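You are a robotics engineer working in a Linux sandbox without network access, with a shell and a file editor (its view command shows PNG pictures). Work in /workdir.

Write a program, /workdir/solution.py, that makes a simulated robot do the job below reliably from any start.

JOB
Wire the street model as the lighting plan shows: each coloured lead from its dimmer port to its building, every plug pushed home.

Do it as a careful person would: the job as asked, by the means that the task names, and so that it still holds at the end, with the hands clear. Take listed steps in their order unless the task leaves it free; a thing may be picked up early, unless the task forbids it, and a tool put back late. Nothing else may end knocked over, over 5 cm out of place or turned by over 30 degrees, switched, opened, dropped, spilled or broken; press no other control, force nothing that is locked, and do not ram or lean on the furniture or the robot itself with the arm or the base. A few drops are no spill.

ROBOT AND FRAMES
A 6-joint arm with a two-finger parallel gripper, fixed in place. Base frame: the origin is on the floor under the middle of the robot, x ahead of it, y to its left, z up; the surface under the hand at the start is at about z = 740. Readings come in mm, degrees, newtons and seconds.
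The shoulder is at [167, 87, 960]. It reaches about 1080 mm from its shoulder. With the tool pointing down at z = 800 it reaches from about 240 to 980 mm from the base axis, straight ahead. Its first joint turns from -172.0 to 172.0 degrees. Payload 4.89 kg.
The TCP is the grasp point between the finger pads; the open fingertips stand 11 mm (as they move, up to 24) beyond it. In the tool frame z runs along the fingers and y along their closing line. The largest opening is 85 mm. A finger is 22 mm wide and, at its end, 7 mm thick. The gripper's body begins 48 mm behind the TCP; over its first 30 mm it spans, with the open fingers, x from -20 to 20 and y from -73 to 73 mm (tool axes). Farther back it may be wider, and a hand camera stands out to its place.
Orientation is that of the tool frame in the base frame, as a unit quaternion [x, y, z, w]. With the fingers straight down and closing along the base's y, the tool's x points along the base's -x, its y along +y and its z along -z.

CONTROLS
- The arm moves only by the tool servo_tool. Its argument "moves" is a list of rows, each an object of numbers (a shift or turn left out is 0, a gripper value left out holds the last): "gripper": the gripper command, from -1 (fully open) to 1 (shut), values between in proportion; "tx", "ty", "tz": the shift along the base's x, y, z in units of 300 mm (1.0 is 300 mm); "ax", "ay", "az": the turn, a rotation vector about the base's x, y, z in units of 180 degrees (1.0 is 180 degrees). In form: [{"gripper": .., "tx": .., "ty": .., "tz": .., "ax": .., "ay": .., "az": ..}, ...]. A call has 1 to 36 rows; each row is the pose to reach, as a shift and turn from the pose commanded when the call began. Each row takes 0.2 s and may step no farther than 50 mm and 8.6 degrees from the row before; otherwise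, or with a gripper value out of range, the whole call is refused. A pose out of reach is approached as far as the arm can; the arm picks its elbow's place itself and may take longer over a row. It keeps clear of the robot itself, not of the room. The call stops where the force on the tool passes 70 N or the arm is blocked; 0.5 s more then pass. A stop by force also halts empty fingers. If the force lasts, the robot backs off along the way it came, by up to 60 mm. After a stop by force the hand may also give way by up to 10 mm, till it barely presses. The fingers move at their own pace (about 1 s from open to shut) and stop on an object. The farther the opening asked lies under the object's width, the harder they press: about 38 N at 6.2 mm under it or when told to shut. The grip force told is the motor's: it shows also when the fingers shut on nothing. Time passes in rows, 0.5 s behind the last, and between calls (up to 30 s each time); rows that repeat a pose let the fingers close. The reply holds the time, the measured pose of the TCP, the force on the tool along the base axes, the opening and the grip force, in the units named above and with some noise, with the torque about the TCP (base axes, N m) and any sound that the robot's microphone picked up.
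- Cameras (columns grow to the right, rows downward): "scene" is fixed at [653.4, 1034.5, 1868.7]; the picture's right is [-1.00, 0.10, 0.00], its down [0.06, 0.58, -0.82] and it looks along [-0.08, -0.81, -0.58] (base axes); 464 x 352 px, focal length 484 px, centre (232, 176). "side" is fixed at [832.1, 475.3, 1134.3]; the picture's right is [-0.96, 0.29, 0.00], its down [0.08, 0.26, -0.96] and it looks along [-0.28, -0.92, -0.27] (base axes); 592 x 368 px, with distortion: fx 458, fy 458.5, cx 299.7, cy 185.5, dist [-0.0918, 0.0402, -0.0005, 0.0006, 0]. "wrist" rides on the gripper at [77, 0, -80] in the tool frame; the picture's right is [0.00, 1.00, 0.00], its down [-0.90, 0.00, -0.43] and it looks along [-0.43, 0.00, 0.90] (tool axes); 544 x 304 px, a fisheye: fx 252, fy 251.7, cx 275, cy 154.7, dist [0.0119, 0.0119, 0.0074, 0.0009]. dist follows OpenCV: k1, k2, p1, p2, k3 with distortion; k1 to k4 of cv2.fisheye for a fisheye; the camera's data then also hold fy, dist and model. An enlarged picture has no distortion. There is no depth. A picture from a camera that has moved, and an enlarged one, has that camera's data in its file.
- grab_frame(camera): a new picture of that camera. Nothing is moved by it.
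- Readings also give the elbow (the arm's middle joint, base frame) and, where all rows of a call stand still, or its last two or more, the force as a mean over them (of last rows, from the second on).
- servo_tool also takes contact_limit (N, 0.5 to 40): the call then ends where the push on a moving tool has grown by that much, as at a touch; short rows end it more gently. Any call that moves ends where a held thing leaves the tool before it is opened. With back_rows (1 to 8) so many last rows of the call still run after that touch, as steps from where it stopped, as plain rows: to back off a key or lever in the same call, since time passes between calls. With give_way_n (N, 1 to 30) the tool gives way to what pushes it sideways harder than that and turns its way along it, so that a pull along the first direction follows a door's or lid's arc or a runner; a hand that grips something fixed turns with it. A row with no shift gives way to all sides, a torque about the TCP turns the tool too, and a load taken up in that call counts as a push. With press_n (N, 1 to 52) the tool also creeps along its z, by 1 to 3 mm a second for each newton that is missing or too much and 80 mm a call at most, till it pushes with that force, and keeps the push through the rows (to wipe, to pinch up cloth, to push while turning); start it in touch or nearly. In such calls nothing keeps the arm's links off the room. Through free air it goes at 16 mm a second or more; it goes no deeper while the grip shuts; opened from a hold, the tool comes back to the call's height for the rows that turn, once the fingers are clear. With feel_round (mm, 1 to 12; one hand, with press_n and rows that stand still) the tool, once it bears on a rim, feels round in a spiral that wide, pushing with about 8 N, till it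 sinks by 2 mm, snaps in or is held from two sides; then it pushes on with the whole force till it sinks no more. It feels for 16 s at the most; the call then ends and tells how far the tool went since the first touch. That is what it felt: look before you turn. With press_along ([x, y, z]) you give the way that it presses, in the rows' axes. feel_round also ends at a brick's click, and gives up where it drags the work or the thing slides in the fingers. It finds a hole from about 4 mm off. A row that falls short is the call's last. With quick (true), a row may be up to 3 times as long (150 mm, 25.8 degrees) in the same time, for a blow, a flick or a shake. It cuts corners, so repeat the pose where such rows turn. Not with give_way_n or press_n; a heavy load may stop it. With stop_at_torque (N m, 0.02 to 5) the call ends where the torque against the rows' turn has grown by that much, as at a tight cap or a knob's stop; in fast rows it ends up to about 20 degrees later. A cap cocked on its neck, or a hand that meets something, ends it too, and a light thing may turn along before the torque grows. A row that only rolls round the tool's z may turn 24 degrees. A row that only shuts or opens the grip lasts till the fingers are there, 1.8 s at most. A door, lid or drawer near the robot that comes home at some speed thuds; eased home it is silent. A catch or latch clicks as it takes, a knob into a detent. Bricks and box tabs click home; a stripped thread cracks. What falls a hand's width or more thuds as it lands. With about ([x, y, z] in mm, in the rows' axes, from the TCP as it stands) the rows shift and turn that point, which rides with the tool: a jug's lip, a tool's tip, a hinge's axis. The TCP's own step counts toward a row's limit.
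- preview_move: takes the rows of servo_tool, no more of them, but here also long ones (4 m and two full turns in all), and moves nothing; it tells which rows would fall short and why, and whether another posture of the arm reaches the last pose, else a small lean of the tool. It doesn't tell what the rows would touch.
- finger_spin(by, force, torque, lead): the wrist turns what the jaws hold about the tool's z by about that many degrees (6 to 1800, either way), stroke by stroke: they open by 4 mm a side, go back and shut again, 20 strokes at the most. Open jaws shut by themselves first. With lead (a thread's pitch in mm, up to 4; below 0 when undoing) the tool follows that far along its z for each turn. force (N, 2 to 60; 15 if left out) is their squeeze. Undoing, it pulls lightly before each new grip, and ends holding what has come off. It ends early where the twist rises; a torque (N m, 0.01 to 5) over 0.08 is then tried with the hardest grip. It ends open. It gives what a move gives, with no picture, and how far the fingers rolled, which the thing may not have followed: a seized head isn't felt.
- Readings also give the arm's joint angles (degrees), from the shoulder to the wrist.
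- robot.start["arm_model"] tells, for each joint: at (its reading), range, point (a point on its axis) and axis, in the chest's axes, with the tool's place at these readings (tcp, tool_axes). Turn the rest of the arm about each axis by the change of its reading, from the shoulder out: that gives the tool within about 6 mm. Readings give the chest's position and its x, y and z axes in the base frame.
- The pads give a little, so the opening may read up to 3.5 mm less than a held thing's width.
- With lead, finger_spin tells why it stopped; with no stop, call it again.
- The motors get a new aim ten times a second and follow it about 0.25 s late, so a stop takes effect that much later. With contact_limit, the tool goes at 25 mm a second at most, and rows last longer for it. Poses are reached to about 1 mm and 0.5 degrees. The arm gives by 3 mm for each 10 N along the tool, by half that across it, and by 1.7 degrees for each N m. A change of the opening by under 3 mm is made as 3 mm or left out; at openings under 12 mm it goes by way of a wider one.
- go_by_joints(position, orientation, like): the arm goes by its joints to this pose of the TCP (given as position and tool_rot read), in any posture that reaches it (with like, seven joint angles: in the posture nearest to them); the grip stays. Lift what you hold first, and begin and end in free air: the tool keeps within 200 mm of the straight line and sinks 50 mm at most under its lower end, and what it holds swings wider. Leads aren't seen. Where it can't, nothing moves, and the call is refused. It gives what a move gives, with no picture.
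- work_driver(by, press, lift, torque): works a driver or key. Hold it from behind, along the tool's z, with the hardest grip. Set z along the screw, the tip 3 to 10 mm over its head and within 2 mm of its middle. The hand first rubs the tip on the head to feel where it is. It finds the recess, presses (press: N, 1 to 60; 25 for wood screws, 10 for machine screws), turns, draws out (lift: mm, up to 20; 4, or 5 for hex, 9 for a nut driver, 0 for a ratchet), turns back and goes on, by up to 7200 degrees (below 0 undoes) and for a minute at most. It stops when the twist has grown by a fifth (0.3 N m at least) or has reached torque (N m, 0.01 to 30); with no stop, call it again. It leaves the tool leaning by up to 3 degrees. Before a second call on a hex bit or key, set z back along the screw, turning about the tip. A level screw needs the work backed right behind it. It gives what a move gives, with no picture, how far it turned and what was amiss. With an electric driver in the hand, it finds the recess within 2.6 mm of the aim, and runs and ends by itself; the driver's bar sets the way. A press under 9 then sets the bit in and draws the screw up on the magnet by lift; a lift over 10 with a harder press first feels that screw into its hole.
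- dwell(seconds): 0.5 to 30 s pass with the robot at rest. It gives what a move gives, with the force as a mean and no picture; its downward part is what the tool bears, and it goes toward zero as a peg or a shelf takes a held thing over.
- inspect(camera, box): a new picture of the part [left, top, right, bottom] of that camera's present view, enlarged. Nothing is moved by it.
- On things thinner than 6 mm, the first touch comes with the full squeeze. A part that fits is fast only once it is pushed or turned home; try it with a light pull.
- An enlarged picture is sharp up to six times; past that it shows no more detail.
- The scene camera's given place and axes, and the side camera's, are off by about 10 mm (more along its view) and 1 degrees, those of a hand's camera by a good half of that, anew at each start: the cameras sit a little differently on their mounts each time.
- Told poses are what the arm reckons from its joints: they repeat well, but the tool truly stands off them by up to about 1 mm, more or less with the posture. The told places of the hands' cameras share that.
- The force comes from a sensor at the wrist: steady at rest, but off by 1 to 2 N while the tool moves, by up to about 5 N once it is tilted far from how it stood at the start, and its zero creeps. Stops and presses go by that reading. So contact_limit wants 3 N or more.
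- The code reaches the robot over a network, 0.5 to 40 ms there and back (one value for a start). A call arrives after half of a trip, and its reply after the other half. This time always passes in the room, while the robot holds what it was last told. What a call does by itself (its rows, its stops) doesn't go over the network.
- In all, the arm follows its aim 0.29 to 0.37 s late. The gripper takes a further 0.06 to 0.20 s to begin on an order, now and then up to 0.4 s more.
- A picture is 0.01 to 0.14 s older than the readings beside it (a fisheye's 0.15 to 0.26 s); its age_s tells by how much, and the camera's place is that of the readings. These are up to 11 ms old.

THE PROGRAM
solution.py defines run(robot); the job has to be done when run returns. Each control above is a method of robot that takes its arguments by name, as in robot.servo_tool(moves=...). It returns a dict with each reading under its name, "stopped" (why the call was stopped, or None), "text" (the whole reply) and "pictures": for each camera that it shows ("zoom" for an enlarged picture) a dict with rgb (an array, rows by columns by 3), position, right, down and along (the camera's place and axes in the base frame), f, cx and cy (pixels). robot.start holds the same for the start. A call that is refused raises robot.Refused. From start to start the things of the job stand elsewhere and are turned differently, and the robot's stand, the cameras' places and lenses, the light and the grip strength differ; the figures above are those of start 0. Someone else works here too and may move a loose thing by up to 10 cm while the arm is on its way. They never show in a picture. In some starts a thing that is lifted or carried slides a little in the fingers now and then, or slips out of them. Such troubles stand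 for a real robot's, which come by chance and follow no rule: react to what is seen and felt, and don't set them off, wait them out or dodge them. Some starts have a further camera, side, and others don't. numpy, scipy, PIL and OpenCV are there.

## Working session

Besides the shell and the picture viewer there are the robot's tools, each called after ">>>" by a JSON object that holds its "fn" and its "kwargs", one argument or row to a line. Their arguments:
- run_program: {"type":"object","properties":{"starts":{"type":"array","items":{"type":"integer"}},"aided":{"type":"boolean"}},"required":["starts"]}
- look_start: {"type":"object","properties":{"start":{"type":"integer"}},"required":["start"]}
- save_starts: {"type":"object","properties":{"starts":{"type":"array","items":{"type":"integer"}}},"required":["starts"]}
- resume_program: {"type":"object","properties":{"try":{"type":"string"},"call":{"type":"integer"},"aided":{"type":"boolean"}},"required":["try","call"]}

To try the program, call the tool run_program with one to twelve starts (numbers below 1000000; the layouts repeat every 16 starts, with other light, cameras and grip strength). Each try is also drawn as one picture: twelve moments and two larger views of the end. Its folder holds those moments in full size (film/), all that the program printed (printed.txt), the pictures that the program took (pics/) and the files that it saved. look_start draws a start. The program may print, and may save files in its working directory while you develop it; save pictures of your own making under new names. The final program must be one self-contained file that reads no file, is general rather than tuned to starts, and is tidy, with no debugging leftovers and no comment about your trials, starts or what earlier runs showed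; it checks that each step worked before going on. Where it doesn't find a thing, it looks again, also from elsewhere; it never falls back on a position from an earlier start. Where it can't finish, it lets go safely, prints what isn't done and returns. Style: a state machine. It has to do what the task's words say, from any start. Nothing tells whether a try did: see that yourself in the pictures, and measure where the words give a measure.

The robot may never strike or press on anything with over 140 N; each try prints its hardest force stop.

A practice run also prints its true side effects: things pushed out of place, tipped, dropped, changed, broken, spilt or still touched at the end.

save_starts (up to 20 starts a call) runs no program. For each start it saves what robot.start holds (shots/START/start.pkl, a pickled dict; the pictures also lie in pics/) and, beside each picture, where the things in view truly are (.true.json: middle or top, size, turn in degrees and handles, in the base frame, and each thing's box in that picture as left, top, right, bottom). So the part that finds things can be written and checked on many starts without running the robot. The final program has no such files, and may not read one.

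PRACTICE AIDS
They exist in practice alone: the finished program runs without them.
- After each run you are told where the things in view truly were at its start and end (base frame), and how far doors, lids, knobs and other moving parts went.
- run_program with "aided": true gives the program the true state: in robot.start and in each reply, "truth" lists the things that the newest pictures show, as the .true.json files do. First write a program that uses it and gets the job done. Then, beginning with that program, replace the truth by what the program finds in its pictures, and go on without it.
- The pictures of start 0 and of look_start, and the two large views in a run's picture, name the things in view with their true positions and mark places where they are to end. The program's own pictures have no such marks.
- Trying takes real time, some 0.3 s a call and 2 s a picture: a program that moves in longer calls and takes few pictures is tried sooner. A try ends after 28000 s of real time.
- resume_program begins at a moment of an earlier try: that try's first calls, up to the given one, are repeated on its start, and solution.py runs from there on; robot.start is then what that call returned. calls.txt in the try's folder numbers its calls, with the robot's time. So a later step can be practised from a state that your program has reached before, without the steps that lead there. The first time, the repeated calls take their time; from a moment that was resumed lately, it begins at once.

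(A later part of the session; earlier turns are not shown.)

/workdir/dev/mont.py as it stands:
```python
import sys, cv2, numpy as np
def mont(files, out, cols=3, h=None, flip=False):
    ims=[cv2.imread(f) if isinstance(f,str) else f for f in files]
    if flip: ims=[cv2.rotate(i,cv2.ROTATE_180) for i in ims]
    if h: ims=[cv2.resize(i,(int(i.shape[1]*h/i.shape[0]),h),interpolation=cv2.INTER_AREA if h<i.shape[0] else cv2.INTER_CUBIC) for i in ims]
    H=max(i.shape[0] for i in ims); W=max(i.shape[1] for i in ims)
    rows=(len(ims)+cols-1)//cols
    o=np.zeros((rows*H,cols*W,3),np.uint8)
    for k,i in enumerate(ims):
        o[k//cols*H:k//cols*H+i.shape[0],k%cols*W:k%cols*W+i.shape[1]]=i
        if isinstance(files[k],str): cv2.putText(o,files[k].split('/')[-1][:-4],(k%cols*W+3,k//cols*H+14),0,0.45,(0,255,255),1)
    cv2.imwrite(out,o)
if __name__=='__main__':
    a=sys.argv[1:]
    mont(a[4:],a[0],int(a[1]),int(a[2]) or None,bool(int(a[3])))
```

```bash
cd /workdir && cat dev/t_debug.py dev/lib.py dev/x_show.py; cat dev/p2_colour.py
```

```text
# ---- development logging
import pickle, time, traceback
np.set_printoptions(precision=1, suppress=True, linewidth=200)
_log = open('log.txt', 'w', buffering=1)
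_print = print
def print(*a): log('PRINT', *a)
def log(*a): _print(*a, file=_log)
def _wrap(cls, name, after=None, before=None):
    f = getattr(cls, name)
    def g(self, *a, **k):
        if before: before(self, *a, **k)
        r = f(self, *a, **k)
        if after: after(self, r, *a, **k)
        return r
    g.__name__ = name
    setattr(cls, name, g)
J = []
_n = [0]
def truth_plugs(reply, colour):
    F = J[0].arm.frame
    return [(F.from_base(t['centre']).round(0).tolist(), round(wrap(t['yaw'] + 90 - F.yaw)), t.get('tilt')) for t in reply.get('truth') or [] if t['name'] == f'{colour} plug']
class Spy:
    def __init__(s, r): s.r = r; s.start = r.start; s.Refused = r.Refused; s.last = {}; s.calls = 0; s.pic = 0
    def __getattr__(s, n):
        f = getattr(s.r, n)
        def g(**k):
            r = f(**k); s.calls += 1
            if r.get('pictures'): s.last = r
            if n == 'servo_tool':
                odd = [l for l in r['text'].split('\n') if l.split(':')[0] not in ('t', 'position', 'tool_rot', 'wrist_force', 'wrist_torque', 'finger_gap', 'grasp_force', 'joint angles', 'elbow', 'chest position', 'chest axes') and not l.startswith(('joints allow', 'wrist_force', 'mean', 'stops so far'))]
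                if odd or r['stopped'] or len(k) > 1:
                    a = J[0].arm; keep = a.reading; a.reading = r
                    log(f'    #{s.calls}', {q: v for q, v in k.items() if q not in ('moves', 'press_along')}, a.measured.point, 'F', a.force, 'gap', a.gap, odd)
                    a.reading = keep
            return r
        return g
def _state(name):
    def before(self): log(f"{name} #{self.arm.robot.calls} t={self.arm.reading['t']:.0f}", self.colour, self.socket, 'at', self.arm.pose.vector.round(0), 'gap', self.arm.gap)
    _wrap(Job, name, before=before)
for _s in 'find_model read_plan choose shift pick tow carry plug_in verify recover finish press_home unplug find_other_end'.split(): _state(_s)
def _save(tag, **d):
    _n[0] += 1
    pickle.dump(d, open(f'd{_n[0]:03d}_{tag}.pkl', 'wb')); return _n[0]
def _pack(v):
    d = dict(v.__dict__); d['rgb'] = cv2.imencode('.png', d['rgb'])[1]; return d
def _room(job): return dict(frame=(job.arm.frame.origin, job.arm.frame.yaw), card=(job.room.card.frame.origin, job.room.card.frame.yaw), filled=dict(job.room.filled), colour=job.colour)
def _survey(self, r, views, solids):
    job = J[0]
    n = _save('survey', views=[_pack(v) for v in views], **_room(job))
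    log(f'  survey d{n}', len(views), {c: [(p.centre[:2].round().tolist(), round(yaw_of(p.axis))) for p in self.plugs(c)] for c in job.wanted() if self.pieces(c)})
_wrap(Survey, '__init__', _survey)
_fit = fit_plug
def fit_plug(views, greys, colour, guess):
    p = _fit(views, greys, colour, guess)
    log('  fit', p and (p.centre, round(yaw_of(p.axis), 1), round(math.degrees(math.asin(p.axis[2])), 1)), 'truth', truth_plugs(J[0].arm.robot.last, colour))
    return p
_fm = fit_model
_last = []
def fit_model(s, f):
    r = _fm(s, f); _last[:] = [len(s), r[0].origin, r[0].yaw, r[1], r[2]]; return r
_wrap(Job, 'measure_model', lambda self, r: log('  model', *_last))
_wrap(Job, 'gaps', lambda self, r, s: log('  gaps', r, truth_plugs(self.arm.robot.last, self.colour)))
_wrap(Job, 'tow', lambda self, r: log('  towed', self.other_end.centre, '->', self.parked, 'hand', self.arm.pose.vector, truth_plugs(self.arm.robot.grab_frame(camera='scene'), self.colour)))
_wrap(Job, 'shift', lambda self, r: log('  shifted', self.pinch[0].vector, self.pinch[1:], 'hand', self.arm.pose.vector))
def _inhand(self, *a):
    v = self.arm.placed(self.arm.told_view((205, 164, 345, 304)))
    m = self.arm.measured
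    n = _save('hand', view=_pack(v), pose=m.vector, hold=(self.hold.offset, self.hold.pitch), socket=self.socket, **_room(self))
    log(f'  inhand d{n}', self.hold.offset, round(self.hold.pitch, 1), 'centre', self.hold.centre(m), 'truth', truth_plugs(self.arm.robot.last, self.colour))
_wrap(Job, 'pick', lambda self, r: _inhand(self))
_wrap(Job, 'carry', lambda self, r: _inhand(self))
_wrap(Arm, 'ease_off', lambda self, r, f: log('    eased', self.force - f, J[0].hold and J[0].hold.centre(self.measured)))
def run(robot):
    job = Job(Spy(robot)); J.append(job)
    try: job.run()
    except SystemExit: _print('EXIT')
    except Exception:
        log(traceback.format_exc()); _print('CRASH', traceback.format_exc()[-300:])
    _print('filled', len(job.room.filled), dict(job.setbacks), 'cpu', round(time.process_time()))
import glob, os, json, pickle, sys
_d=os.path.dirname(os.path.abspath(__file__))
for _f in sorted(glob.glob(_d+'/p[0-9]*_*.py')): exec(compile(open(_f).read(),_f,'exec'))
np.set_printoptions(precision=1,suppress=True,linewidth=160)
def loadview(png):
    d=json.load(open(png[:-4]+'.json')); d['rgb']=cv2.imread(png)[:,:,::-1].copy(); return View(d)
from mont import mont
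def loaddata(s):
    f=glob.glob(f'/workdir/runs/01[01]_start{s}/data.pkl')
    if not f: return None
    d=pickle.load(open(f[0],'rb'))
    for k,v in d['views'].items():
        w=View.__new__(View); w.__dict__.update(v); d['views'][k]=w
    d['frame']=Frame(*d['frame'])
    return d
def bgr(a): return np.ascontiguousarray(a[:,:,::-1])
def drawsurvey(S):
    out=np.zeros(MAP.shape,np.uint8); out[S.seen]=70
    for c,col in zip(COLOURS,((0,0,255),(255,100,0),(0,255,255),(0,200,0),(255,255,255))): out[S.masks[c]]=col
    return out
def unpack(d):
    w=View.__new__(View); w.__dict__.update(d); w.rgb=cv2.imdecode(d['rgb'],1); return w
def dump(run,n):
    d=pickle.load(open(glob.glob(f'/workdir/runs/{run}/d{n:03d}_*.pkl')[0],'rb'))
    if 'views' in d: d['views']=[unpack(v) for v in d['views']]
    if 'view' in d: d['view']=unpack(d['view'])
    class Fake:
        Refused=KeyError
        start=pickle.load(open('/workdir/shots/0/start.pkl','rb'))
    job=Job(Fake()); job.arm.frame=Frame(*d['frame']); job.room.card=Solid(*CARD_BOX,Frame(*d['card'])); job.room.filled=d['filled']
    job.wiring={c:(3+k,b) for k,(c,b) in enumerate(zip(COLOURS,(1,8,0,9,2)))}; job.colour=d['colour']; d['job']=job
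    return d
import sys; sys.path.insert(0,'dev'); from lib import *
# usage: x_show.py cols run:n run:n ...   shows the pictures of dumps and the survey's map
ims=[]
for a in sys.argv[2:]:
    run,n=a.split(':'); d=dump(run,int(n)); V=d.get('views') or [d['view']]
    if len(V)<4: ims+=[cv2.rotate(bgr(v.rgb),cv2.ROTATE_180) for v in V]
    if 'views' in d:
        S=Survey(V,d['job'].room.solids); w=ndimage.find_objects(S.seen.astype(int))[0]
        if len(V)>=4:
            o=np.zeros(MAP.shape,np.uint8)
            for v in V: ok=v.shows(MAP); o[ok]=bgr(v.sample(MAP))[ok]
            o=o[w]; ims.append(cv2.resize(o,None,fx=544/max(o.shape),fy=544/max(o.shape)))
        o=drawsurvey(S)
        for c in COLOURS:
            for p in S.plugs(c): cv2.arrowedLine(o,map_pixels(p.centre).astype(int),map_pixels(p.centre+45*p.axis).astype(int),(255,0,255),1)
        o=o[w]; ims.append(cv2.resize(o,None,fx=544/max(o.shape),fy=544/max(o.shape)))
    cv2.putText(ims[-1],a[4:],(5,20),0,0.7,(0,255,255),2)
ims=[cv2.resize(i,None,fx=0.7,fy=0.7,interpolation=cv2.INTER_AREA) for i in ims]
mont(ims,'v/a.png',int(sys.argv[1]))


# ---------------------------------------------------------------- colours

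# Each colour as a multiple of the table's grey under the same light.
TINTS = {"red": (1.30, 0.42, 0.36), "blue": (0.39, 0.65, 1.19), "yellow": (1.45, 1.19, 0.28),
         "green": (0.42, 0.94, 0.54), "white": (1.68, 1.65, 1.59)}


def tint(scaled, colour):
    """How much of the colour each pixel holds (about 0 to 1), with grey scaled to 1."""
    pure = np.array(TINTS[colour], np.float32)
    light = scaled.mean(-1)
    hue = scaled - light[..., None]
    strength = np.linalg.norm(hue, axis=-1) + 1e-6
    if colour == "white":
        return np.where(strength < 0.13 * light, (light - 1.0) / (pure.mean() - 1.0), 0.0)
    pure = pure - pure.mean()
    along = hue @ unit(pure)
    return np.where(along > 0.92 * strength, along / np.linalg.norm(pure), 0.0)


def parts(mask, least=1):
    """The connected parts of a mask with at least so many pixels, the largest first."""
    count, labels, stats, _ = cv2.connectedComponentsWithStats(mask.astype(np.uint8))
    areas = stats[:, cv2.CC_STAT_AREA]
    return [labels == k for k in sorted(range(1, count), key=lambda k: -areas[k]) if areas[k] >= least]


def grown(mask, radius):
    return cv2.dilate(mask.astype(np.uint8), disc(radius)) > 0


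def depth_in(mask):
    """Each pixel's distance from the mask's outside."""
    return cv2.distanceTransform(mask.astype(np.uint8), cv2.DIST_L2, cv2.DIST_MASK_PRECISE)


def pixels_of(mask):
    return np.argwhere(mask)[:, ::-1] + 0.5
```

>>> {"fn": "run_program", "kwargs": {
  "starts": [0,5,6],
  "aided": true
}}

```text
start 0: the program ran to its end; ended at 404 s after 229 calls; force stops 0; side effects: none; picture: runs/017_start0/film.png
truly, at the start (base frame, mm): red model lead middle [199.0, -564.0, 743.0]; red plug middle [282.0, -662.0, 747.0], turned -149.0 degrees; red plug middle [245.0, -685.0, 747.0], turned -149.0 degrees; blue model lead middle [748.0, -223.0, 744.0]; blue plug middle [803.0, -291.0, 747.0], turned -105.0 degrees; blue plug middle [791.0, -334.0, 747.0], turned -105.0 degrees; yellow model lead middle [328.0, -574.0, 743.0]; yellow plug middle [404.0, -681.0, 747.0], turned -158.0 degrees; yellow plug middle [363.0, -697.0, 747.0], turned -158.0 degrees; green model lead middle [804.0, -213.0, 743.0]; green plug middle [911.0, -285.0, 747.0], turned -134.0 degrees; green plug middle [881.0, -317.0, 747.0], turned -134.0 degrees; white model lead middle [64.0, -735.0, 743.0]; white plug middle [189.0, -768.0, 747.0], turned -115.0 degrees; white plug middle [170.0, -808.0, 747.0], turned -115.0 degrees
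truly, at the end (base frame, mm): red model lead middle [489.0, -205.0, 753.0]; red plug middle [528.0, -327.0, 778.0], turned -135.0 degrees; red plug middle [608.0, -247.0, 778.0], turned -135.0 degrees; blue model lead middle [730.0, -227.0, 743.0]; blue plug middle [798.0, -280.0, 747.0], turned -99.0 degrees; blue plug middle [793.0, -335.0, 747.0], turned -105.0 degrees; yellow model lead middle [503.0, -234.0, 765.0]; yellow plug middle [649.0, -206.0, 778.0], turned -136.0 degrees; yellow plug middle [477.0, -378.0, 778.0], turned -135.0 degrees; green model lead middle [536.0, -248.0, 761.0]; green plug middle [742.0, -201.0, 748.0], turned -95.0 degrees; green plug middle [452.0, -403.0, 778.0], turned -135.0 degrees; white model lead middle [429.0, -286.0, 757.0]; white plug middle [426.0, -428.0, 778.0], turned -136.0 degrees; white plug middle [567.0, -288.0, 778.0], turned -135.0 degrees
EXIT
filled 7 {} cpu 21

start 5: the program ran to its end; ended at 441 s after 245 calls; force stops 0; side effects: none; picture: runs/017_start5/film.png
truly, at the start (base frame, mm): red model lead middle [318.0, -732.0, 743.0]; red plug middle [426.0, -802.0, 747.0], turned -132.0 degrees; red plug middle [397.0, -834.0, 747.0], turned -132.0 degrees; blue model lead middle [691.0, -181.0, 743.0]; blue plug middle [800.0, -238.0, 747.0], turned -116.0 degrees; blue plug middle [781.0, -278.0, 747.0], turned -116.0 degrees; yellow model lead middle [326.0, -560.0, 743.0]; yellow plug middle [424.0, -647.0, 747.0], turned -148.0 degrees; yellow plug middle [387.0, -670.0, 747.0], turned -148.0 degrees; green model lead middle [812.0, -177.0, 743.0]; green plug middle [891.0, -275.0, 747.0], turned -143.0 degrees; white model lead middle [158.0, -736.0, 743.0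]; white plug middle [279.0, -781.0, 747.0], turned -120.0 degrees; white plug middle [257.0, -819.0, 747.0], turned -120.0 degrees
truly, at the end (base frame, mm): red model lead middle [493.0, -200.0, 758.0]; red plug middle [608.0, -247.0, 778.0], turned 46.0 degrees; red plug middle [528.0, -327.0, 778.0], turned -135.0 degrees; blue model lead middle [682.0, -186.0, 743.0]; blue plug middle [793.0, -233.0, 747.0], turned -114.0 degrees; yellow model lead middle [500.0, -230.0, 770.0]; yellow plug middle [649.0, -206.0, 777.0], turned 45.0 degrees; yellow plug middle [477.0, -378.0, 778.0], turned -135.0 degrees; green model lead middle [492.0, -228.0, 757.0]; green plug middle [676.0, -136.0, 747.0], turned -67.0 degrees; green plug middle [452.0, -403.0, 778.0], turned -135.0 degrees; white model lead middle [427.0, -287.0, 758.0]; white plug middle [426.0, -428.0, 777.0], turned -136.0 degrees; white plug middle [567.0, -288.0, 779.0], turned -135.0 degrees
EXIT
filled 7 {'yellow': 1} cpu 22

start 6: the program ran to its end; ended at 556 s after 318 calls; force stops 0; side effects: none; picture: runs/017_start6/film.png
truly, at the start (base frame, mm): red model lead middle [248.0, -620.0, 743.0]; red plug middle [328.0, -721.0, 747.0], turned -151.0 degrees; red plug middle [290.0, -742.0, 747.0], turned -151.0 degrees; blue model lead middle [786.0, -253.0, 743.0]; blue plug middle [903.0, -306.0, 747.0], turned -123.0 degrees; blue plug middle [879.0, -343.0, 747.0], turned -123.0 degrees; yellow model lead middle [355.0, -676.0, 743.0]; yellow plug middle [462.0, -738.0, 747.0], turned -119.0 degrees; yellow plug middle [441.0, -777.0, 747.0], turned -119.0 degrees; green model lead middle [814.0, -120.0, 743.0]; green plug middle [940.0, -148.0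, 747.0], turned -112.0 degrees; green plug middle [924.0, -189.0, 747.0], turned -112.0 degrees; white model lead middle [306.0, -796.0, 743.0]; white plug middle [379.0, -902.0, 747.0], turned -155.0 degrees; white plug middle [339.0, -920.0, 747.0], turned -155.0 degrees; lighting plan middle [782.0, -639.0, 872.0], turned -129.0 degrees
truly, at the end (base frame, mm): red model lead middle [552.0, -285.0, 754.0]; red plug middle [599.0, -398.0, 778.0], turned -135.0 degrees; red plug middle [679.0, -318.0, 778.0], turned -134.0 degrees; blue model lead middle [439.0, -409.0, 759.0]; blue plug middle [573.0, -423.0, 778.0], turned -135.0 degrees; blue plug middle [458.0, -538.0, 778.0], turned 45.0 degrees; yellow model lead middle [576.0, -300.0, 761.0]; yellow plug middle [720.0, -277.0, 778.0], turned 46.0 degrees; yellow plug middle [548.0, -449.0, 778.0], turned -135.0 degrees; green model lead middle [392.0, -448.0, 761.0]; green plug middle [417.0, -580.0, 778.0], turned -135.0 degrees; green plug middle [522.0, -474.0, 778.0], turned -135.0 degrees; white model lead middle [497.0, -360.0, 758.0]; white plug middle [497.0, -500.0, 778.0], turned -135.0 degrees; white plug middle [638.0, -359.0, 778.0], turned -135.0 degrees; lighting plan middle [782.0, -639.0, 872.0], turned -129.0 degrees
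filled 10 {} cpu 26
```

```bash
cd /workdir && cut -c1-260 runs/017_start0/log.txt | tail -75
```

```text
carry #94 t=166 white 7 at [-120. -476.   95.   -0.   -1.] gap 13.9
  inhand d15 [-3.2  0.  -6.5] -0.6 centre [-35.3 -71.9  37.5] truth [([-35.0, -71.0, 35.0], 0, 84), ([-131.0, -356.0, 7.0], -64, 90)]
plug_in #97 t=174 white 7 at [-40. -72.  31.  -0.  -1.] gap 13.9
    #100 {'contact_limit': 24.0} [-26.9 -71.7  31.6] F [-1.8  0.2 -0.1] gap 13.9 ["stopped in row 11: the force on the tool changed by as much as was asked; the commanded pose now lies on the row's line, as far along as the tool got"]
    #101 {'press_n': 40.0, 'feel_round': 5.0} [-15.5 -71.1  34.7] F [-3.8 -0.4  1. ] gap 13.6 ['the tool went since the first touch: [11.0, -9.8, 2.6]', 'heard: snap', 'stopped in row 3: it sank and bears again, or is held from two sides; the commanded pose is
    eased [-1.6 -0.4 -0.3] [-11.2 -71.   40.5]
  gaps {7: 0.25} [([-15.0, -71.0, 39.0], 0, 87), ([-130.0, -357.0, 7.0], -63, 90)]
choose #106 t=193 white 7 at [  1. -72. 210.   0. -11.] gap 25.2
find_other_end #106 t=193 white 7 at [  1. -72. 210.   0. -11.] gap 25.2
  survey d16 1 {'white': [([-130.0, -358.0], -64)]}
pick #108 t=197 white 2 at [ -74. -342.  301.    0.   -1.] gap 25.2
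  survey d17 1 {'white': [([-131.0, -359.0], -64)]}
  survey d18 1 {'white': [([-131.0, -361.0], -64)]}
  fit (array([-131. , -357.2,    7. ]), -63.5, 0.0) truth [([-15.0, -71.0, 39.0], 0, 87), ([-130.0, -357.0, 7.0], -63, 90)]
    #116 {'contact_limit': 6.0} [-131.9 -355.7    2. ] F [ 0.8 -0.1  0.7] gap 25.2 []
  inhand d19 [-2.3  0.  -4.9] 4.9 centre [-131.1 -356.9   99.6] truth [([-15.0, -71.0, 39.0], 0, 87), ([-131.0, -356.0, 100.0], -64, 90)]
carry #119 t=216 white 2 at [-132. -355.   95.  -64.    5.] gap 13.6
  inhand d20 [-2.3  0.  -4.9] 4.9 centre [-36.9 126.9  37.8] truth [([-15.0, -71.0, 39.0], 0, 88), ([-38.0, 127.0, 38.0], 0, 90)]
plug_in #122 t=226 white 2 at [-38. 127.  33.   0.   5.] gap 13.6
    #125 {'contact_limit': 24.0} [-15.6 127.8  33.3] F [-16.5  -1.    3.9] gap 13.6 ['heard: snap']
    eased [-1.1  0.6 -0.3] [-13.7 127.8  38.2]
  gaps {2: -0.25} [([-15.0, -71.0, 39.0], -1, 88), ([-14.0, 128.0, 38.0], 0, 90)]
choose #131 t=240 white 2 at [  1. 127. 210.   0. -11.] gap 25.5
  survey d21 4 {'yellow': [([149.0, -267.0], -24), ([132.0, -308.0], -24)]}
pick #136 t=245 yellow 5 at [ -15. -400.  417.    0.   -1.] gap 25.5
  survey d22 1 {'yellow': [([149.0, -267.0], -24), ([132.0, -307.0], -24)]}
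  survey d23 1 {'yellow': [([150.0, -267.0], -24), ([133.0, -307.0], -24)]}
  fit (array([ 130.2, -306.5,    7. ]), -23.5, 0.0) truth [([149.0, -265.0, 7.0], -23, 90), ([131.0, -305.0, 7.0], -23, 90)]
    #144 {'contact_limit': 6.0} [ 128.6 -305.5    2.3] F [ 0.8 -0.4  1.1] gap 25.5 []
  inhand d24 [-2.4 -0.  -4.5] 5.1 centre [ 130.2 -305.9   99.4] truth [([131.0, -305.0, 99.0], -23, 90)]
tow #147 t=264 yellow 5 at [ 128. -305.   95.  -24.    5.] gap 13.9
  towed [ 148.6 -266.8    7. ] -> -270.0 hand [-101.  -399.4   95.    19.     5.1] [([2.0, -300.0, 7.0], 4, 90), ([-99.0, -400.0, 99.0], 19, 90)]
carry #149 t=268 yellow 5 at [-101. -399.   95.   19.    5.] gap 13.9
  inhand d25 [-2.4 -0.  -4.5] 5.1 centre [-36.7  -0.4  37.6] truth [([-81.0, -238.0, 7.0], -58, 90), ([-36.0, -0.0, 38.0], 0, 90)]
plug_in #152 t=277 yellow 5 at [-38.   0.  33.   0.   5.] gap 13.9
    #155 {'contact_limit': 24.0} [-16.4   0.9  33.4] F [-22.1   1.5   5. ] gap 13.9 ['heard: snap']
    eased [-0.8  1.1 -1. ] [-14.4   0.8  37.9]
  gaps {5: -0.25} [([-80.0, -236.0, 7.0], -59, 90), ([-14.0, 1.0, 38.0], 0, 90)]
choose #161 t=290 yellow 5 at [  1.   0. 210.  -0. -11.] gap 25.2
find_other_end #161 t=290 yellow 5 at [  1.   0. 210.  -0. -11.] gap 25.2
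  survey d26 1 {'yellow': [([-80.0, -238.0], -56)]}
pick #163 t=294 yellow 0 at [ -74. -270.  301.    0.   -1.] gap 25.2
  survey d27 1 {'yellow': [([-80.0, -240.0], -60)]}
  survey d28 1 {'yellow': [([-79.0, -240.0], -60)]}
  fit (array([ -80.7, -237.6,    7. ]), -58.2, 0.0) truth [([-80.0, -236.0, 7.0], -59, 90), ([-14.0, 1.0, 38.0], 0, 90)]
    #171 {'contact_limit': 6.0} [ -81.8 -235.6    2.2] F [ 0.5 -0.2  0.5] gap 25.2 []
  inhand d29 [-2.7 -0.  -4.6] 5.2 centre [ -81.  -237.1   99.5] truth [([-81.0, -236.0, 100.0], -59, 90), ([-14.0, 1.0, 38.0], 0, 90)]
carry #174 t=313 yellow 0 at [ -82. -235.   95.  -58.    5.] gap 13.6
  inhand d30 [-2.7 -0.  -4.6] 5.2 centre [-36.8 242.6  38.2] truth [([-37.0, 242.0, 38.0], -3, 91), ([-14.0, 1.0, 38.0], 0, 90)]
plug_in #178 t=324 yellow 0 at [-39. 243.  33.  -0.   5.] gap 13.6
    #181 {'contact_limit': 24.0} [-16.  243.6  33. ] F [-15.9   1.3   3.8] gap 13.6 ['heard: snap']
    eased [-0.4  0.8 -0.9] [-13.7 243.6  37.7]
  gaps {0: 0.0} [([-14.0, 244.0, 38.0], -2, 90), ([-14.0, 1.0, 38.0], 0, 90)]
choose #187 t=338 yellow 0 at [  1. 243. 210.   0. -11.] gap 25.5
  survey d31 4 {}
  survey d32 4 {'blue': [], 'green': []}
  survey d33 4 {'blue': [([156.0, 292.0], 28)], 'green': [([230.0, 329.0], 0), ([229.0, 372.0], 0)]}
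pick #202 t=352 green 6 at [-15. 430. 417.   0.  -1.] gap 25.5
  survey d34 1 {'green': [([229.0, 372.0], 0), ([230.0, 329.0], 0)]}
  survey d35 1 {'green': [([230.0, 329.0], 0), ([229.0, 373.0], 0)]}
  fit (array([227.8, 328.8,   7. ]), 1.4, 0.0) truth [([227.0, 373.0, 7.0], 1, 90), ([228.0, 330.0, 7.0], 1, 90)]
    #210 {'contact_limit': 6.0} [225.6 328.6   1.6] F [ 0.8 -0.5  1.1] gap 25.5 []
  inhand d36 [-2.7  0.  -5. ] 5.1 centre [227.9 328.5 100.3] truth [([234.0, 376.0, 7.0], -7, 90), ([227.0, 329.0, 100.0], 1, 90)]
tow #213 t=373 green 6 at [226. 329.  95.   1.   5.] gap 13.9
  towed [229.1 372.3   7. ] -> 234.0 hand [-122.3  348.    95.    -3.2    5.1] [([204.0, 386.0, 7.0], 176, 90), ([-120.0, 349.0, 100.0], -3, 90)]
carry #215 t=378 green 6 at [-122.  348.   95.   -3.    5.] gap 13.9
  inhand d37 [-2.7  0.  -5. ] 5.1 centre [-36.9 -36.1  37.6] truth [([48.0, 313.0, 8.0], 40, 86), ([-37.0, -36.0, 38.0], 0, 90)]
plug_in #218 t=387 green 6 at [-39. -36.  33.  -0.   5.] gap 13.9
    #221 {'contact_limit': 24.0} [-16.5 -35.3  33. ] F [-17.8   1.5   6. ] gap 13.9 ['heard: snap']
    eased [-0.8 -0.4 -1. ] [-14.3 -35.3  38.1]
  gaps {6: -0.25} [([48.0, 313.0, 8.0], 40, 86), ([-14.0, -35.0, 38.0], 0, 90)]
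choose #227 t=400 green 6 at [  1. -36. 210.   0. -11.] gap 25.2
find_other_end #227 t=400 green 6 at [  1. -36. 210.   0. -11.] gap 25.2
  survey d38 1 {'green': [([49.0, 313.0], 36)]}
unplug #229 t=404 green 9 at [-74. 234. 301.  -0.  -1.] gap 25.2
```

View /workdir/runs/017_start6/film.png

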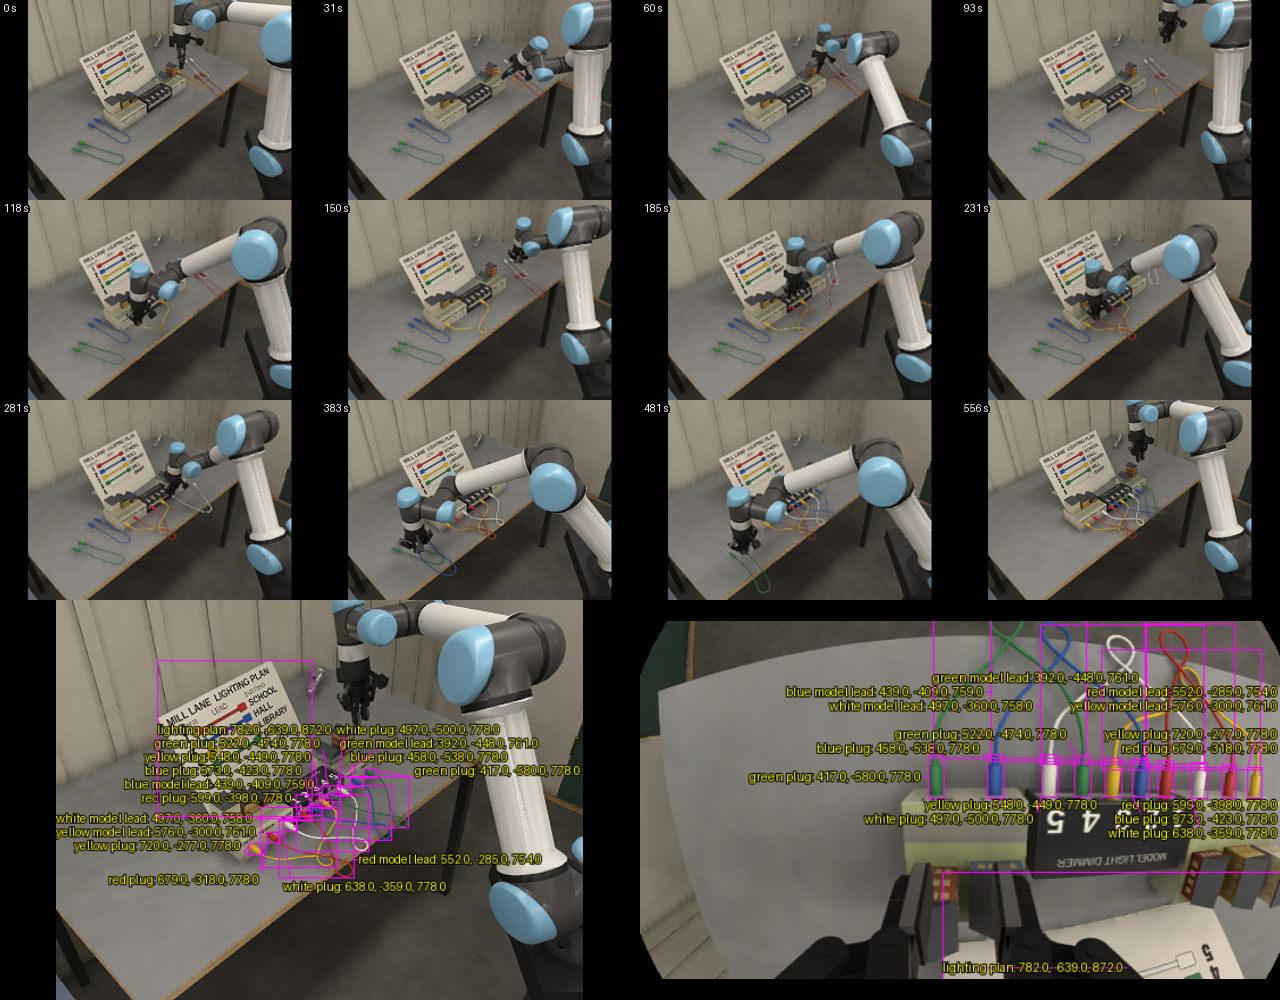

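```bash
cd /workdir && cut -c1-230 runs/017_start0/log.txt | head -52 | tail -48
```

```text
  survey d1 4 {'red': [([50.0, -339.0], -16), ([39.0, -382.0], -16)], 'yellow': [([149.0, -267.0], -24), ([132.0, -308.0], -24)], 'white': [([74.0, -520.0], 20), ([59.0, -480.0], 20)]}
pick #25 t=42 red 3 at [ -15. -400.  417.    0.   -1.] gap 24.9
  survey d2 1 {'red': [([40.0, -382.0], -16), ([51.0, -340.0], -16)], 'yellow': [([122.0, -303.0], -24)]}
  survey d3 1 {'red': [([39.0, -382.0], -16), ([52.0, -339.0], -16)], 'yellow': []}
  fit (array([  48.9, -338.8,    7. ]), -14.3, 0.0) truth [([49.0, -338.0, 7.0], -14, 90), ([39.0, -380.0, 7.0], -14, 90)]
    #33 {'contact_limit': 6.0} [  46.1 -338.4    1.8] F [ 0.8 -0.4  0.3] gap 24.9 []
  inhand d4 [-3.2  0.  -4.9] 5.0 centre [  48.4 -339.    99.9] truth [([49.0, -339.0, 100.0], -14, 90), ([38.0, -383.0, 7.0], -14, 90)]
tow #36 t=63 red 3 at [  47. -338.   95.  -14.    5.] gap 13.6
  towed [  39.2 -382.1    7. ] -> -198.0 hand [-120. -338.   95.    0.    5.] [([-118.0, -338.0, 100.0], 0, 90), ([-24.0, -361.0, 7.0], -3, 90)]
carry #38 t=66 red 3 at [-120. -338.   95.    0.    5.] gap 13.6
  inhand d5 [-3.2  0.  -4.9] 5.0 centre [-37.   71.5  37.7] truth [([-37.0, 71.0, 38.0], 0, 90), ([-134.0, -215.0, 7.0], -63, 90)]
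plug_in #41 t=75 red 3 at [-39.  72.  33.  -0.   5.] gap 13.6
    #44 {'contact_limit': 24.0} [-17.2  72.4  33.2] F [-19.3  -1.4   4.8] gap 13.6 ['heard: snap']
    eased [-0.2  0.4  0.4] [-14.3  72.4  38.1]
  gaps {3: -0.25} [([-14.0, 73.0, 38.0], 0, 90), ([-133.0, -214.0, 7.0], -62, 90)]
choose #51 t=90 red 3 at [  1.  72. 210.   0. -11.] gap 25.2
find_other_end #51 t=90 red 3 at [  1.  72. 210.   0. -11.] gap 25.2
  survey d6 1 {'red': [([-134.0, -216.0], -64)]}
pick #53 t=93 red 1 at [ -74. -198.  301.    0.   -1.] gap 25.2
  survey d7 1 {'red': [([-134.0, -218.0], -64)]}
  survey d8 1 {'red': [([-133.0, -218.0], -64)]}
  fit (array([-134.1, -215.9,    7. ]), -62.6, 0.0) truth [([-14.0, 73.0, 38.0], 0, 90), ([-133.0, -214.0, 7.0], -62, 90)]
    #61 {'contact_limit': 6.0} [-135.2 -213.5    1.7] F [ 0.5 -0.1  0.5] gap 25.2 []
  inhand d9 [-3. -0. -5.] 4.8 centre [-134.2 -215.6  100.3] truth [([-14.0, 73.0, 38.0], 0, 90), ([-134.0, -214.0, 100.0], -63, 90)]
carry #64 t=113 red 1 at [-135. -214.   95.  -63.    5.] gap 13.6
  inhand d10 [-3. -0. -5.] 4.8 centre [-36.1 184.8  37.9] truth [([-14.0, 73.0, 38.0], 0, 90), ([-37.0, 185.0, 38.0], 0, 90)]
plug_in #67 t=122 red 1 at [-39. 185.  32.   0.   5.] gap 13.6
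    #70 {'contact_limit': 24.0} [-16.  185.5  33. ] F [-16.3   0.7   3.6] gap 13.6 ['heard: snap']
    eased [-0.4  0.6 -0.6] [-13.3 185.5  38. ]
  gaps {1: 0.0} [([-14.0, 73.0, 38.0], 0, 90), ([-14.0, 186.0, 38.0], 0, 90)]
choose #76 t=136 red 1 at [  1. 185. 210.   0. -11.] gap 25.5
  survey d11 4 {'yellow': [([149.0, -267.0], -24), ([132.0, -307.0], -24)], 'white': [([74.0, -520.0], 20), ([59.0, -479.0], 20)]}
pick #81 t=141 white 7 at [ -15. -400.  417.    0.   -1.] gap 25.2
  survey d12 1 {'white': [([75.0, -520.0], 20), ([60.0, -478.0], 20)]}
  survey d13 1 {'white': [([76.0, -517.0], 24), ([61.0, -476.0], 24)]}
  fit (array([  57.5, -478.8,    9.1]), 19.8, 5.8) truth [([58.0, -479.0, 7.0], 20, 90), ([73.0, -520.0, 7.0], 20, 90)]
    #89 {'contact_limit': 6.0} [  55.1 -480.     2.3] F [ 0.6 -0.1  0.8] gap 25.2 []
  inhand d14 [-3.2  0.  -6.5] -0.6 centre [  57.4 -478.9  101.8] truth [([58.0, -479.0, 100.0], 20, 90), ([74.0, -523.0, 7.0], 20, 90)]
tow #92 t=162 white 7 at [  54. -480.   95.   20.    5.] gap 13.9
  towed [  74.  -520.3    7. ] -> -342.0 hand [-120.  -476.    95.    -0.    -0.6] [([-115.0, -475.0, 100.0], 0, 84), ([35.0, -523.0, 7.0], 13, 90)]
carry #94 t=166 white 7 at [-120. -476.   95.   -0.   -1.] gap 13.9
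  inhand d15 [-3.2  0.  -6.5] -0.6 centre [-35.3 -71.9  37.5] truth [([-35.0, -71.0, 35.0], 0, 84), ([-131.0, -356.0, 7.0], -64, 90)]
plug_in #97 t=174 white 7 at [-40. -72.  31.  -0.  -1.] gap 13.9
    #100 {'contact_limit': 24.0} [-26.9 -71.7  31.6] F [-1.8  0.2 -0.1] gap 13.9 ["stopped in row 11: the force on the tool changed by as much as was asked; the commanded pose now lies on the row's line, as far along as the tool g
    #101 {'press_n': 40.0, 'feel_round': 5.0} [-15.5 -71.1  34.7] F [-3.8 -0.4  1. ] gap 13.6 ['the tool went since the first touch: [11.0, -9.8, 2.6]', 'heard: snap', 'stopped in row 3: it sank and bears again, or is held from tw
    eased [-1.6 -0.4 -0.3] [-11.2 -71.   40.5]
  gaps {7: 0.25} [([-15.0, -71.0, 39.0], 0, 87), ([-130.0, -357.0, 7.0], -63, 90)]
choose #106 t=193 white 7 at [  1. -72. 210.   0. -11.] gap 25.2
```

```bash
cd /workdir && cut -c1-230 runs/017_start5/log.txt | grep -E "^(tow|carry|shift|recover|unplug|PRINT)|towed|inhand|gaps|fit|press_n|shifted"
```

```text
  fit (array([ 251.3, -379.3,    7. ]), 2.7, 0.0) truth [([248.0, -337.0, 7.0], 3, 90), ([251.0, -380.0, 7.0], 3, 90)]
  inhand d4 [-3.   0.  -4.7] 5.1 centre [ 251.2 -379.2   99.6] truth [([248.0, -332.0, 7.0], 2, 90), ([250.0, -379.0, 99.0], 2, 90)]
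tow #36 t=64 red 3 at [ 249. -379.   95.    3.    5.] gap 14.1
  towed [ 255.  -379.1    7. ] -> -198.0 hand [-120.  -379.1   95.    -0.     5.1] [([89.0, -341.0, 7.0], -15, 90), ([-119.0, -378.0, 100.0], 0, 90)]
carry #38 t=70 red 3 at [-120. -379.   95.   -0.    5.] gap 14.1
  inhand d5 [-3.   0.  -4.7] 5.1 centre [-36.7  72.4  37.9] truth [([-112.0, -195.0, 7.0], 115, 90), ([-38.0, 73.0, 38.0], 0, 90)]
  gaps {3: -0.25} [([-112.0, -195.0, 7.0], 116, 90), ([-15.0, 71.0, 38.0], 0, 90)]
  fit (array([-110.7, -194.1,    7. ]), -64.4, 0.0) truth [([-112.0, -195.0, 7.0], 116, 90), ([-15.0, 71.0, 38.0], 0, 90)]
  inhand d9 [-2.8 -0.  -4.5] 5.0 centre [-110.2 -193.8  101.2] truth [([-111.0, -194.0, 101.0], 116, 90), ([-15.0, 71.0, 38.0], 0, 90)]
carry #62 t=116 red 1 at [-112. -192.   95.  -64.    5.] gap 13.7
  inhand d10 [-2.8 -0.  -4.5] 5.0 centre [-35.8 185.2  38.9] truth [([-36.0, 185.0, 39.0], -180, 90), ([-15.0, 71.0, 38.0], 0, 90)]
  gaps {1: 0.0} [([-15.0, 185.0, 38.0], -180, 90), ([-15.0, 71.0, 38.0], 0, 90)]
  fit (array([ 129.9, -424.3,    8.7]), 15.7, 0.9) truth [([130.0, -426.0, 7.0], 15, 90), ([141.0, -468.0, 7.0], 15, 90)]
  inhand d14 [-3.3  0.  -5.6] 4.3 centre [ 130.2 -424.4  100.5] truth [([130.0, -424.0, 99.0], 16, 90), ([142.0, -472.0, 7.0], 15, 90)]
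tow #91 t=165 white 7 at [ 128. -425.   95.   16.    5.] gap 14.1
  towed [ 143.6 -467.6    7. ] -> -342.0 hand [-120.  -423.2   95.     0.     4.3] [([-119.0, -424.0, 99.0], 0, 89), ([79.0, -474.0, 7.0], 15, 90)]
carry #93 t=169 white 7 at [-120. -423.   95.    0.    4.] gap 14.1
  inhand d15 [-3.3  0.  -5.6] 4.3 centre [-36.8 -72.1  37.4] truth [([-37.0, -72.0, 36.0], 0, 89), ([-86.0, -367.0, 7.0], -53, 90)]
  gaps {7: 0.0} [([-15.0, -73.0, 37.0], 0, 92), ([-85.0, -365.0, 7.0], -56, 90)]
  fit (array([ -85. , -364.3,    8.5]), -55.3, 2.8) truth [([-15.0, -73.0, 37.0], 0, 92), ([-85.0, -365.0, 7.0], -56, 90)]
  inhand d19 [-3.  -0.  -6.7] 2.0 centre [ -84.7 -363.8  101.2] truth [([-15.0, -73.0, 37.0], 0, 92), ([-85.0, -364.0, 100.0], -55, 90)]
carry #118 t=214 white 2 at [ -86. -362.   95.  -55.    5.] gap 13.7
  inhand d20 [-3.  -0.  -6.7] 2.0 centre [-36.9 127.2  37.4] truth [([-15.0, -73.0, 37.0], 0, 92), ([-37.0, 128.0, 36.0], 0, 87)]
    #125 {'press_n': 40.0, 'feel_round': 5.0} [-15.6 126.2  34.1] F [-6.3 -2.1  0.7] gap 13.7 ['the tool went since the first touch: [10.9, -11.9, 3.2]', 'heard: snap', 'stopped in row 3: it sank and bears again, or is held from t
  gaps {2: 0.25} [([-15.0, -73.0, 37.0], -1, 92), ([-15.0, 127.0, 39.0], 0, 87)]
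shift #135 t=247 yellow 5 at [ -15. -400.  417.   -0.   -1.] gap 25.3
  shifted [ -86.  -229.     0.   -96.4    0. ] (array([ -86., -229.,    4.]), array([ 136.2, -249.8,    7. ])) hand [-135. -345.    8.  -88.    0.]
  fit (array([  65.1, -296.1,    7. ]), 23.3, 0.0) truth [([67.0, -244.0, 7.0], 15, 90), ([65.0, -297.0, 7.0], 23, 90)]
  inhand d26 [-3.3  0.  -5. ] 4.9 centre [  65.3 -296.1   99.7] truth [([65.0, -241.0, 7.0], 15, 90), ([64.0, -296.0, 100.0], 23, 90)]
tow #161 t=296 yellow 5 at [  63. -298.   95.   23.    5.] gap 14.1
  towed [  69.1 -241.9    7. ] -> -270.0 hand [ -95.  -455.6   95.    45.     4.9] [([-44.0, -320.0, 7.0], 24, 90), ([-94.0, -454.0, 100.0], 45, 90)]
carry #163 t=300 yellow 5 at [ -95. -456.   95.   45.    5.] gap 14.1
  inhand d27 [-3.3  0.  -5. ] 4.9 centre [-36.6   0.9  37.3] truth [([-39.0, -296.0, 7.0], 135, 90), ([-37.0, 1.0, 38.0], 0, 90)]
  gaps {5: -0.25} [([-39.0, -296.0, 7.0], 135, 90), ([-15.0, -1.0, 38.0], 0, 90)]
  fit (array([ -38.9, -296.1,    7. ]), -45.3, 0.0) truth [([-39.0, -296.0, 7.0], 135, 90), ([-15.0, -1.0, 38.0], 0, 90)]
  inhand d31 [-2.9 -0.  -4.9] 4.8 centre [ -38.9 -296.   100.1] truth [([-38.0, -296.0, 100.0], 135, 94), ([-15.0, -1.0, 38.0], 0, 90)]
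carry #189 t=347 yellow 0 at [ -41. -294.   95.  -45.    5.] gap 13.7
  inhand d32 [-2.9 -0.  -4.9] 4.8 centre [-36.6 243.7  37.3] truth [([-35.0, 244.0, 38.0], -180, 94), ([-15.0, -1.0, 38.0], 0, 90)]
  gaps {0: 0.0} [([-15.0, 242.0, 37.0], -180, 92), ([-15.0, -1.0, 38.0], 0, 90)]
  fit (array([199.5, 322.3,   7. ]), -8.1, 0.0) truth [([204.0, 365.0, 7.0], -8, 90), ([198.0, 322.0, 7.0], -8, 90)]
  inhand d38 [-2.8  0.  -4.5] 5.2 centre [199.2 322.   99.6] truth [([205.0, 367.0, 7.0], -8, 90), ([199.0, 322.0, 99.0], -8, 90)]
tow #229 t=410 green 6 at [197. 323.  95.  -8.   5.] gap 14.1
  towed [209.3 364.4   7. ] -> 234.0 hand [-123.6  351.7   95.    -5.3    5.2] [([72.0, 385.0, 7.0], -14, 90), ([-122.0, 352.0, 100.0], -5, 90)]
carry #231 t=415 green 6 at [-124.  352.   95.   -5.    5.] gap 14.1
  inhand d39 [-2.8  0.  -4.5] 5.2 centre [-36.1 -35.9  37.8] truth [([-46.0, 311.0, 8.0], 66, 88), ([-37.0, -36.0, 38.0], 0, 90)]
  gaps {6: -0.25} [([-46.0, 311.0, 7.0], 68, 89), ([-15.0, -36.0, 38.0], 0, 90)]
unplug #245 t=441 green 9 at [-74. 234. 301.   0.  -1.] gap 25.3
```

```bash
cd /workdir && cut -c1-230 runs/017_start6/log.txt | grep -E "^(shift|recover|unplug|PRINT)|towed|inhand|gaps|fit|press_n|shifted"
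```

```text
  fit (array([ 141.6, -307.9,    7. ]), 15.8, 0.0) truth [([130.0, -265.0, 7.0], 16, 90), ([142.0, -308.0, 7.0], 16, 90)]
  inhand d4 [-3.  0. -5.] 5.1 centre [ 141.2 -308.1  100.3] truth [([130.0, -264.0, 7.0], 16, 90), ([142.0, -308.0, 100.0], 16, 90)]
  towed [ 131.7 -264.8    7. ] -> -270.0 hand [ -98.1 -402.    95.    21.4    5.1] [([67.0, -282.0, 7.0], 17, 90), ([-95.0, -401.0, 100.0], 21, 90)]
  inhand d5 [-3.  0. -5.] 5.1 centre [-36.5   0.2  37.5] truth [([-60.0, -237.0, 7.0], 137, 90), ([-36.0, 0.0, 37.0], 0, 90)]
  gaps {5: 0.0} [([-61.0, -236.0, 7.0], 132, 90), ([-14.0, 0.0, 38.0], 0, 90)]
  fit (array([ -61.5, -236. ,    7. ]), -47.6, 0.0) truth [([-61.0, -236.0, 7.0], 132, 90), ([-14.0, 0.0, 38.0], 0, 90)]
  inhand d9 [-3.2  0.  -4.2] 5.2 centre [ -61.8 -236.1   99.9] truth [([-62.0, -236.0, 100.0], 132, 90), ([-14.0, 0.0, 38.0], 0, 90)]
  inhand d10 [-3.2  0.  -4.2] 5.2 centre [-36.8 242.3  37.9] truth [([-37.0, 243.0, 38.0], 180, 90), ([-14.0, 0.0, 38.0], 0, 90)]
  gaps {0: 0.25} [([-14.0, 243.0, 38.0], -179, 91), ([-14.0, 0.0, 38.0], 0, 90)]
  fit (array([  22.5, -348.2,    7. ]), -16.1, 0.0) truth [([23.0, -348.0, 7.0], -16, 90), ([11.0, -390.0, 7.0], -16, 90)]
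  inhand d14 [-2.9  0.  -4.8] 5.2 centre [  22.3 -348.   100.8] truth [([23.0, -348.0, 101.0], -16, 90), ([10.0, -393.0, 7.0], -17, 90)]
  towed [  11.4 -390.     7. ] -> -198.0 hand [-120.  -346.6   95.     0.     5.2] [([-117.0, -346.0, 100.0], -1, 90), ([-8.0, -382.0, 7.0], -13, 90)]
  inhand d15 [-2.9  0.  -4.8] 5.2 centre [-36.9  71.7  37.8] truth [([-37.0, 72.0, 38.0], -1, 90), ([2.0, -293.0, 7.0], -61, 89)]
  gaps {3: 0.25} [([-14.0, 72.0, 38.0], 0, 90), ([2.0, -293.0, 7.0], -61, 90)]
  fit (array([   2.1, -292.8,    7. ]), -63.6, 0.0) truth [([-14.0, 72.0, 38.0], 0, 90), ([3.0, -291.0, 7.0], -64, 90)]
  inhand d19 [-3.2  0.  -2.1] 0.1 centre [   1.6 -293.2   97.2] truth [([-14.0, 72.0, 38.0], 0, 90), ([2.0, -293.0, 97.0], -64, 90)]
  inhand d20 [-3.2  0.  -2.1] 0.1 centre [-36.4 184.8  38. ] truth [([-14.0, 72.0, 38.0], 0, 90), ([-37.0, 185.0, 38.0], 0, 90)]
  gaps {1: 0.0} [([-14.0, 72.0, 38.0], 0, 90), ([-14.0, 185.0, 38.0], 0, 90)]
  fit (array([ 158.4, -421.3,    7. ]), -44.4, 0.0) truth [([159.0, -421.0, 7.0], -44, 90), ([130.0, -455.0, 7.0], -45, 90)]
  inhand d24 [-2.6  0.  -4.2] 5.3 centre [ 157.9 -421.2   99.5] truth [([158.0, -421.0, 99.0], -44, 90), ([128.0, -457.0, 7.0], -45, 90)]
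  towed [ 131.7 -456.7    7. ] -> -342.0 hand [-120.  -411.7   95.    -0.     5.3] [([-117.0, -411.0, 100.0], 0, 90), ([93.0, -448.0, 7.0], 143, 90)]
  inhand d25 [-2.6  0.  -4.2] 5.3 centre [-37.  -71.7  37.8] truth [([-37.0, -72.0, 38.0], 0, 90), ([-24.0, -271.0, 7.0], -25, 90)]
  gaps {7: 0.0} [([-14.0, -72.0, 38.0], 0, 90), ([-24.0, -271.0, 7.0], -25, 90)]
  fit (array([ -24.7, -271.3,    8.6]), -25.5, -0.5) truth [([-14.0, -72.0, 38.0], 0, 90), ([-24.0, -271.0, 7.0], -25, 90)]
  inhand d29 [-3.4 -0.  -6.3] 5.7 centre [ -24.6 -271.   101.9] truth [([-14.0, -72.0, 38.0], 0, 90), ([-24.0, -271.0, 100.0], -26, 90)]
  inhand d30 [-3.4 -0.  -6.3] 5.7 centre [-36.8 127.2  38.1] truth [([-14.0, -72.0, 38.0], 0, 90), ([-36.0, 127.0, 36.0], 0, 91)]
    #185 {'press_n': 40.0, 'feel_round': 5.0} [-12.2 127.3  32.7] F [-2.1  0.7  1.6] gap 13.7 ['the tool went since the first touch: [9.9, -10.8, 1.4]', 'heard: snap', 'stopped in row 3: it sank and bears again, or is held from tw
  gaps {2: 0.0} [([-14.0, -72.0, 38.0], 0, 90), ([-14.0, 127.0, 38.0], 0, 90)]
  fit (array([135.8, 351.8,   7. ]), 12.3, 0.0) truth [([136.0, 352.0, 7.0], 12, 90), ([145.0, 309.0, 7.0], 12, 90)]
  inhand d36 [-2.8  0.  -4.8] 5.1 centre [135.7 351.5  99.8] truth [([136.0, 352.0, 100.0], 12, 90), ([146.0, 305.0, 7.0], 12, 90)]
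  towed [147.3 309.7   7. ] -> 306.0 hand [-96.2 460.4  95.  -23.    5.1] [([-94.0, 460.0, 100.0], -23, 90), ([10.0, 351.0, 7.0], -10, 90)]
  inhand d37 [-2.8  0.  -4.8] 5.1 centre [-36.2  36.6  37.7] truth [([-36.0, 37.0, 38.0], 0, 90), ([-57.0, 307.0, 7.0], -130, 90)]
  gaps {4: 0.0} [([-15.0, 36.0, 38.0], 0, 90), ([-57.0, 307.0, 7.0], -130, 90)]
  fit (array([-57.9, 307.8,   7. ]), 50.5, 0.0) truth [([-15.0, 36.0, 38.0], 0, 90), ([-57.0, 307.0, 7.0], -130, 90)]
  inhand d41 [-2.7  0.  -4.2] 4.8 centre [-58.1 307.5  98.9] truth [([-15.0, 36.0, 38.0], 0, 90), ([-58.0, 308.0, 99.0], -130, 90)]
  inhand d42 [-2.7  0.  -4.2] 4.8 centre [ -37.  -126.7   36.9] truth [([-15.0, 36.0, 38.0], 0, 90), ([-37.0, -126.0, 37.0], 180, 90)]
  gaps {8: 0.25} [([-15.0, 36.0, 38.0], 0, 90), ([-14.0, -127.0, 38.0], 180, 90)]
  fit (array([ 67.6, 449.8,   7. ]), 22.7, 0.0) truth [([51.0, 490.0, 7.0], 23, 90), ([69.0, 450.0, 7.0], 23, 90)]
  inhand d46 [-2.8 -0.  -5. ] 4.9 centre [ 67.5 449.9 100.5] truth [([49.0, 493.0, 7.0], 22, 90), ([68.0, 450.0, 101.0], 23, 90)]
  towed [ 52.8 491.6   7. ] -> 234.0 hand [-120.   447.9   95.     0.     4.9] [([-29.0, 458.0, 7.0], 4, 90), ([-117.0, 448.0, 101.0], 0, 90)]
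  inhand d47 [-2.8 -0.  -5. ] 4.9 centre [-36.3 -36.1  38.5] truth [([-161.0, 229.0, 7.0], 73, 90), ([-36.0, -37.0, 39.0], 0, 90)]
  gaps {6: 0.25} [([-161.0, 229.0, 7.0], 75, 90), ([-15.0, -36.0, 38.0], 0, 90)]
  fit (array([-160.9,  229.5,    7. ]), 75.2, 0.0) truth [([-161.0, 229.0, 7.0], 75, 90), ([-15.0, -36.0, 38.0], 0, 90)]
  inhand d51 [-3.   0.  -4.1] 4.9 centre [-160.7  230.    99.5] truth [([-161.0, 230.0, 99.0], 75, 90), ([-15.0, -36.0, 38.0], 0, 90)]
  inhand d52 [-3.   0.  -4.1] 4.9 centre [ -36.3 -184.9   38.2] truth [([-37.0, -185.0, 38.0], 0, 91), ([-15.0, -36.0, 38.0], 0, 90)]
  gaps {9: 0.5} [([-14.0, -185.0, 38.0], 0, 90), ([-15.0, -36.0, 38.0], 0, 90)]
  gaps {0: 0.0, 1: 0.0, 2: 0.0} [([-14.0, -185.0, 38.0], 0, 90), ([-15.0, -36.0, 38.0], 0, 90)]
  gaps {3: 0.0, 4: 0.25, 5: 0.25, 6: 0.25, 7: 0.25} [([-14.0, -185.0, 38.0], 0, 90), ([-15.0, -36.0, 38.0], 0, 90)]
  gaps {8: 0.25, 9: 0.25} [([-14.0, -185.0, 38.0], 0, 90), ([-15.0, -36.0, 38.0], 0, 90)]
```

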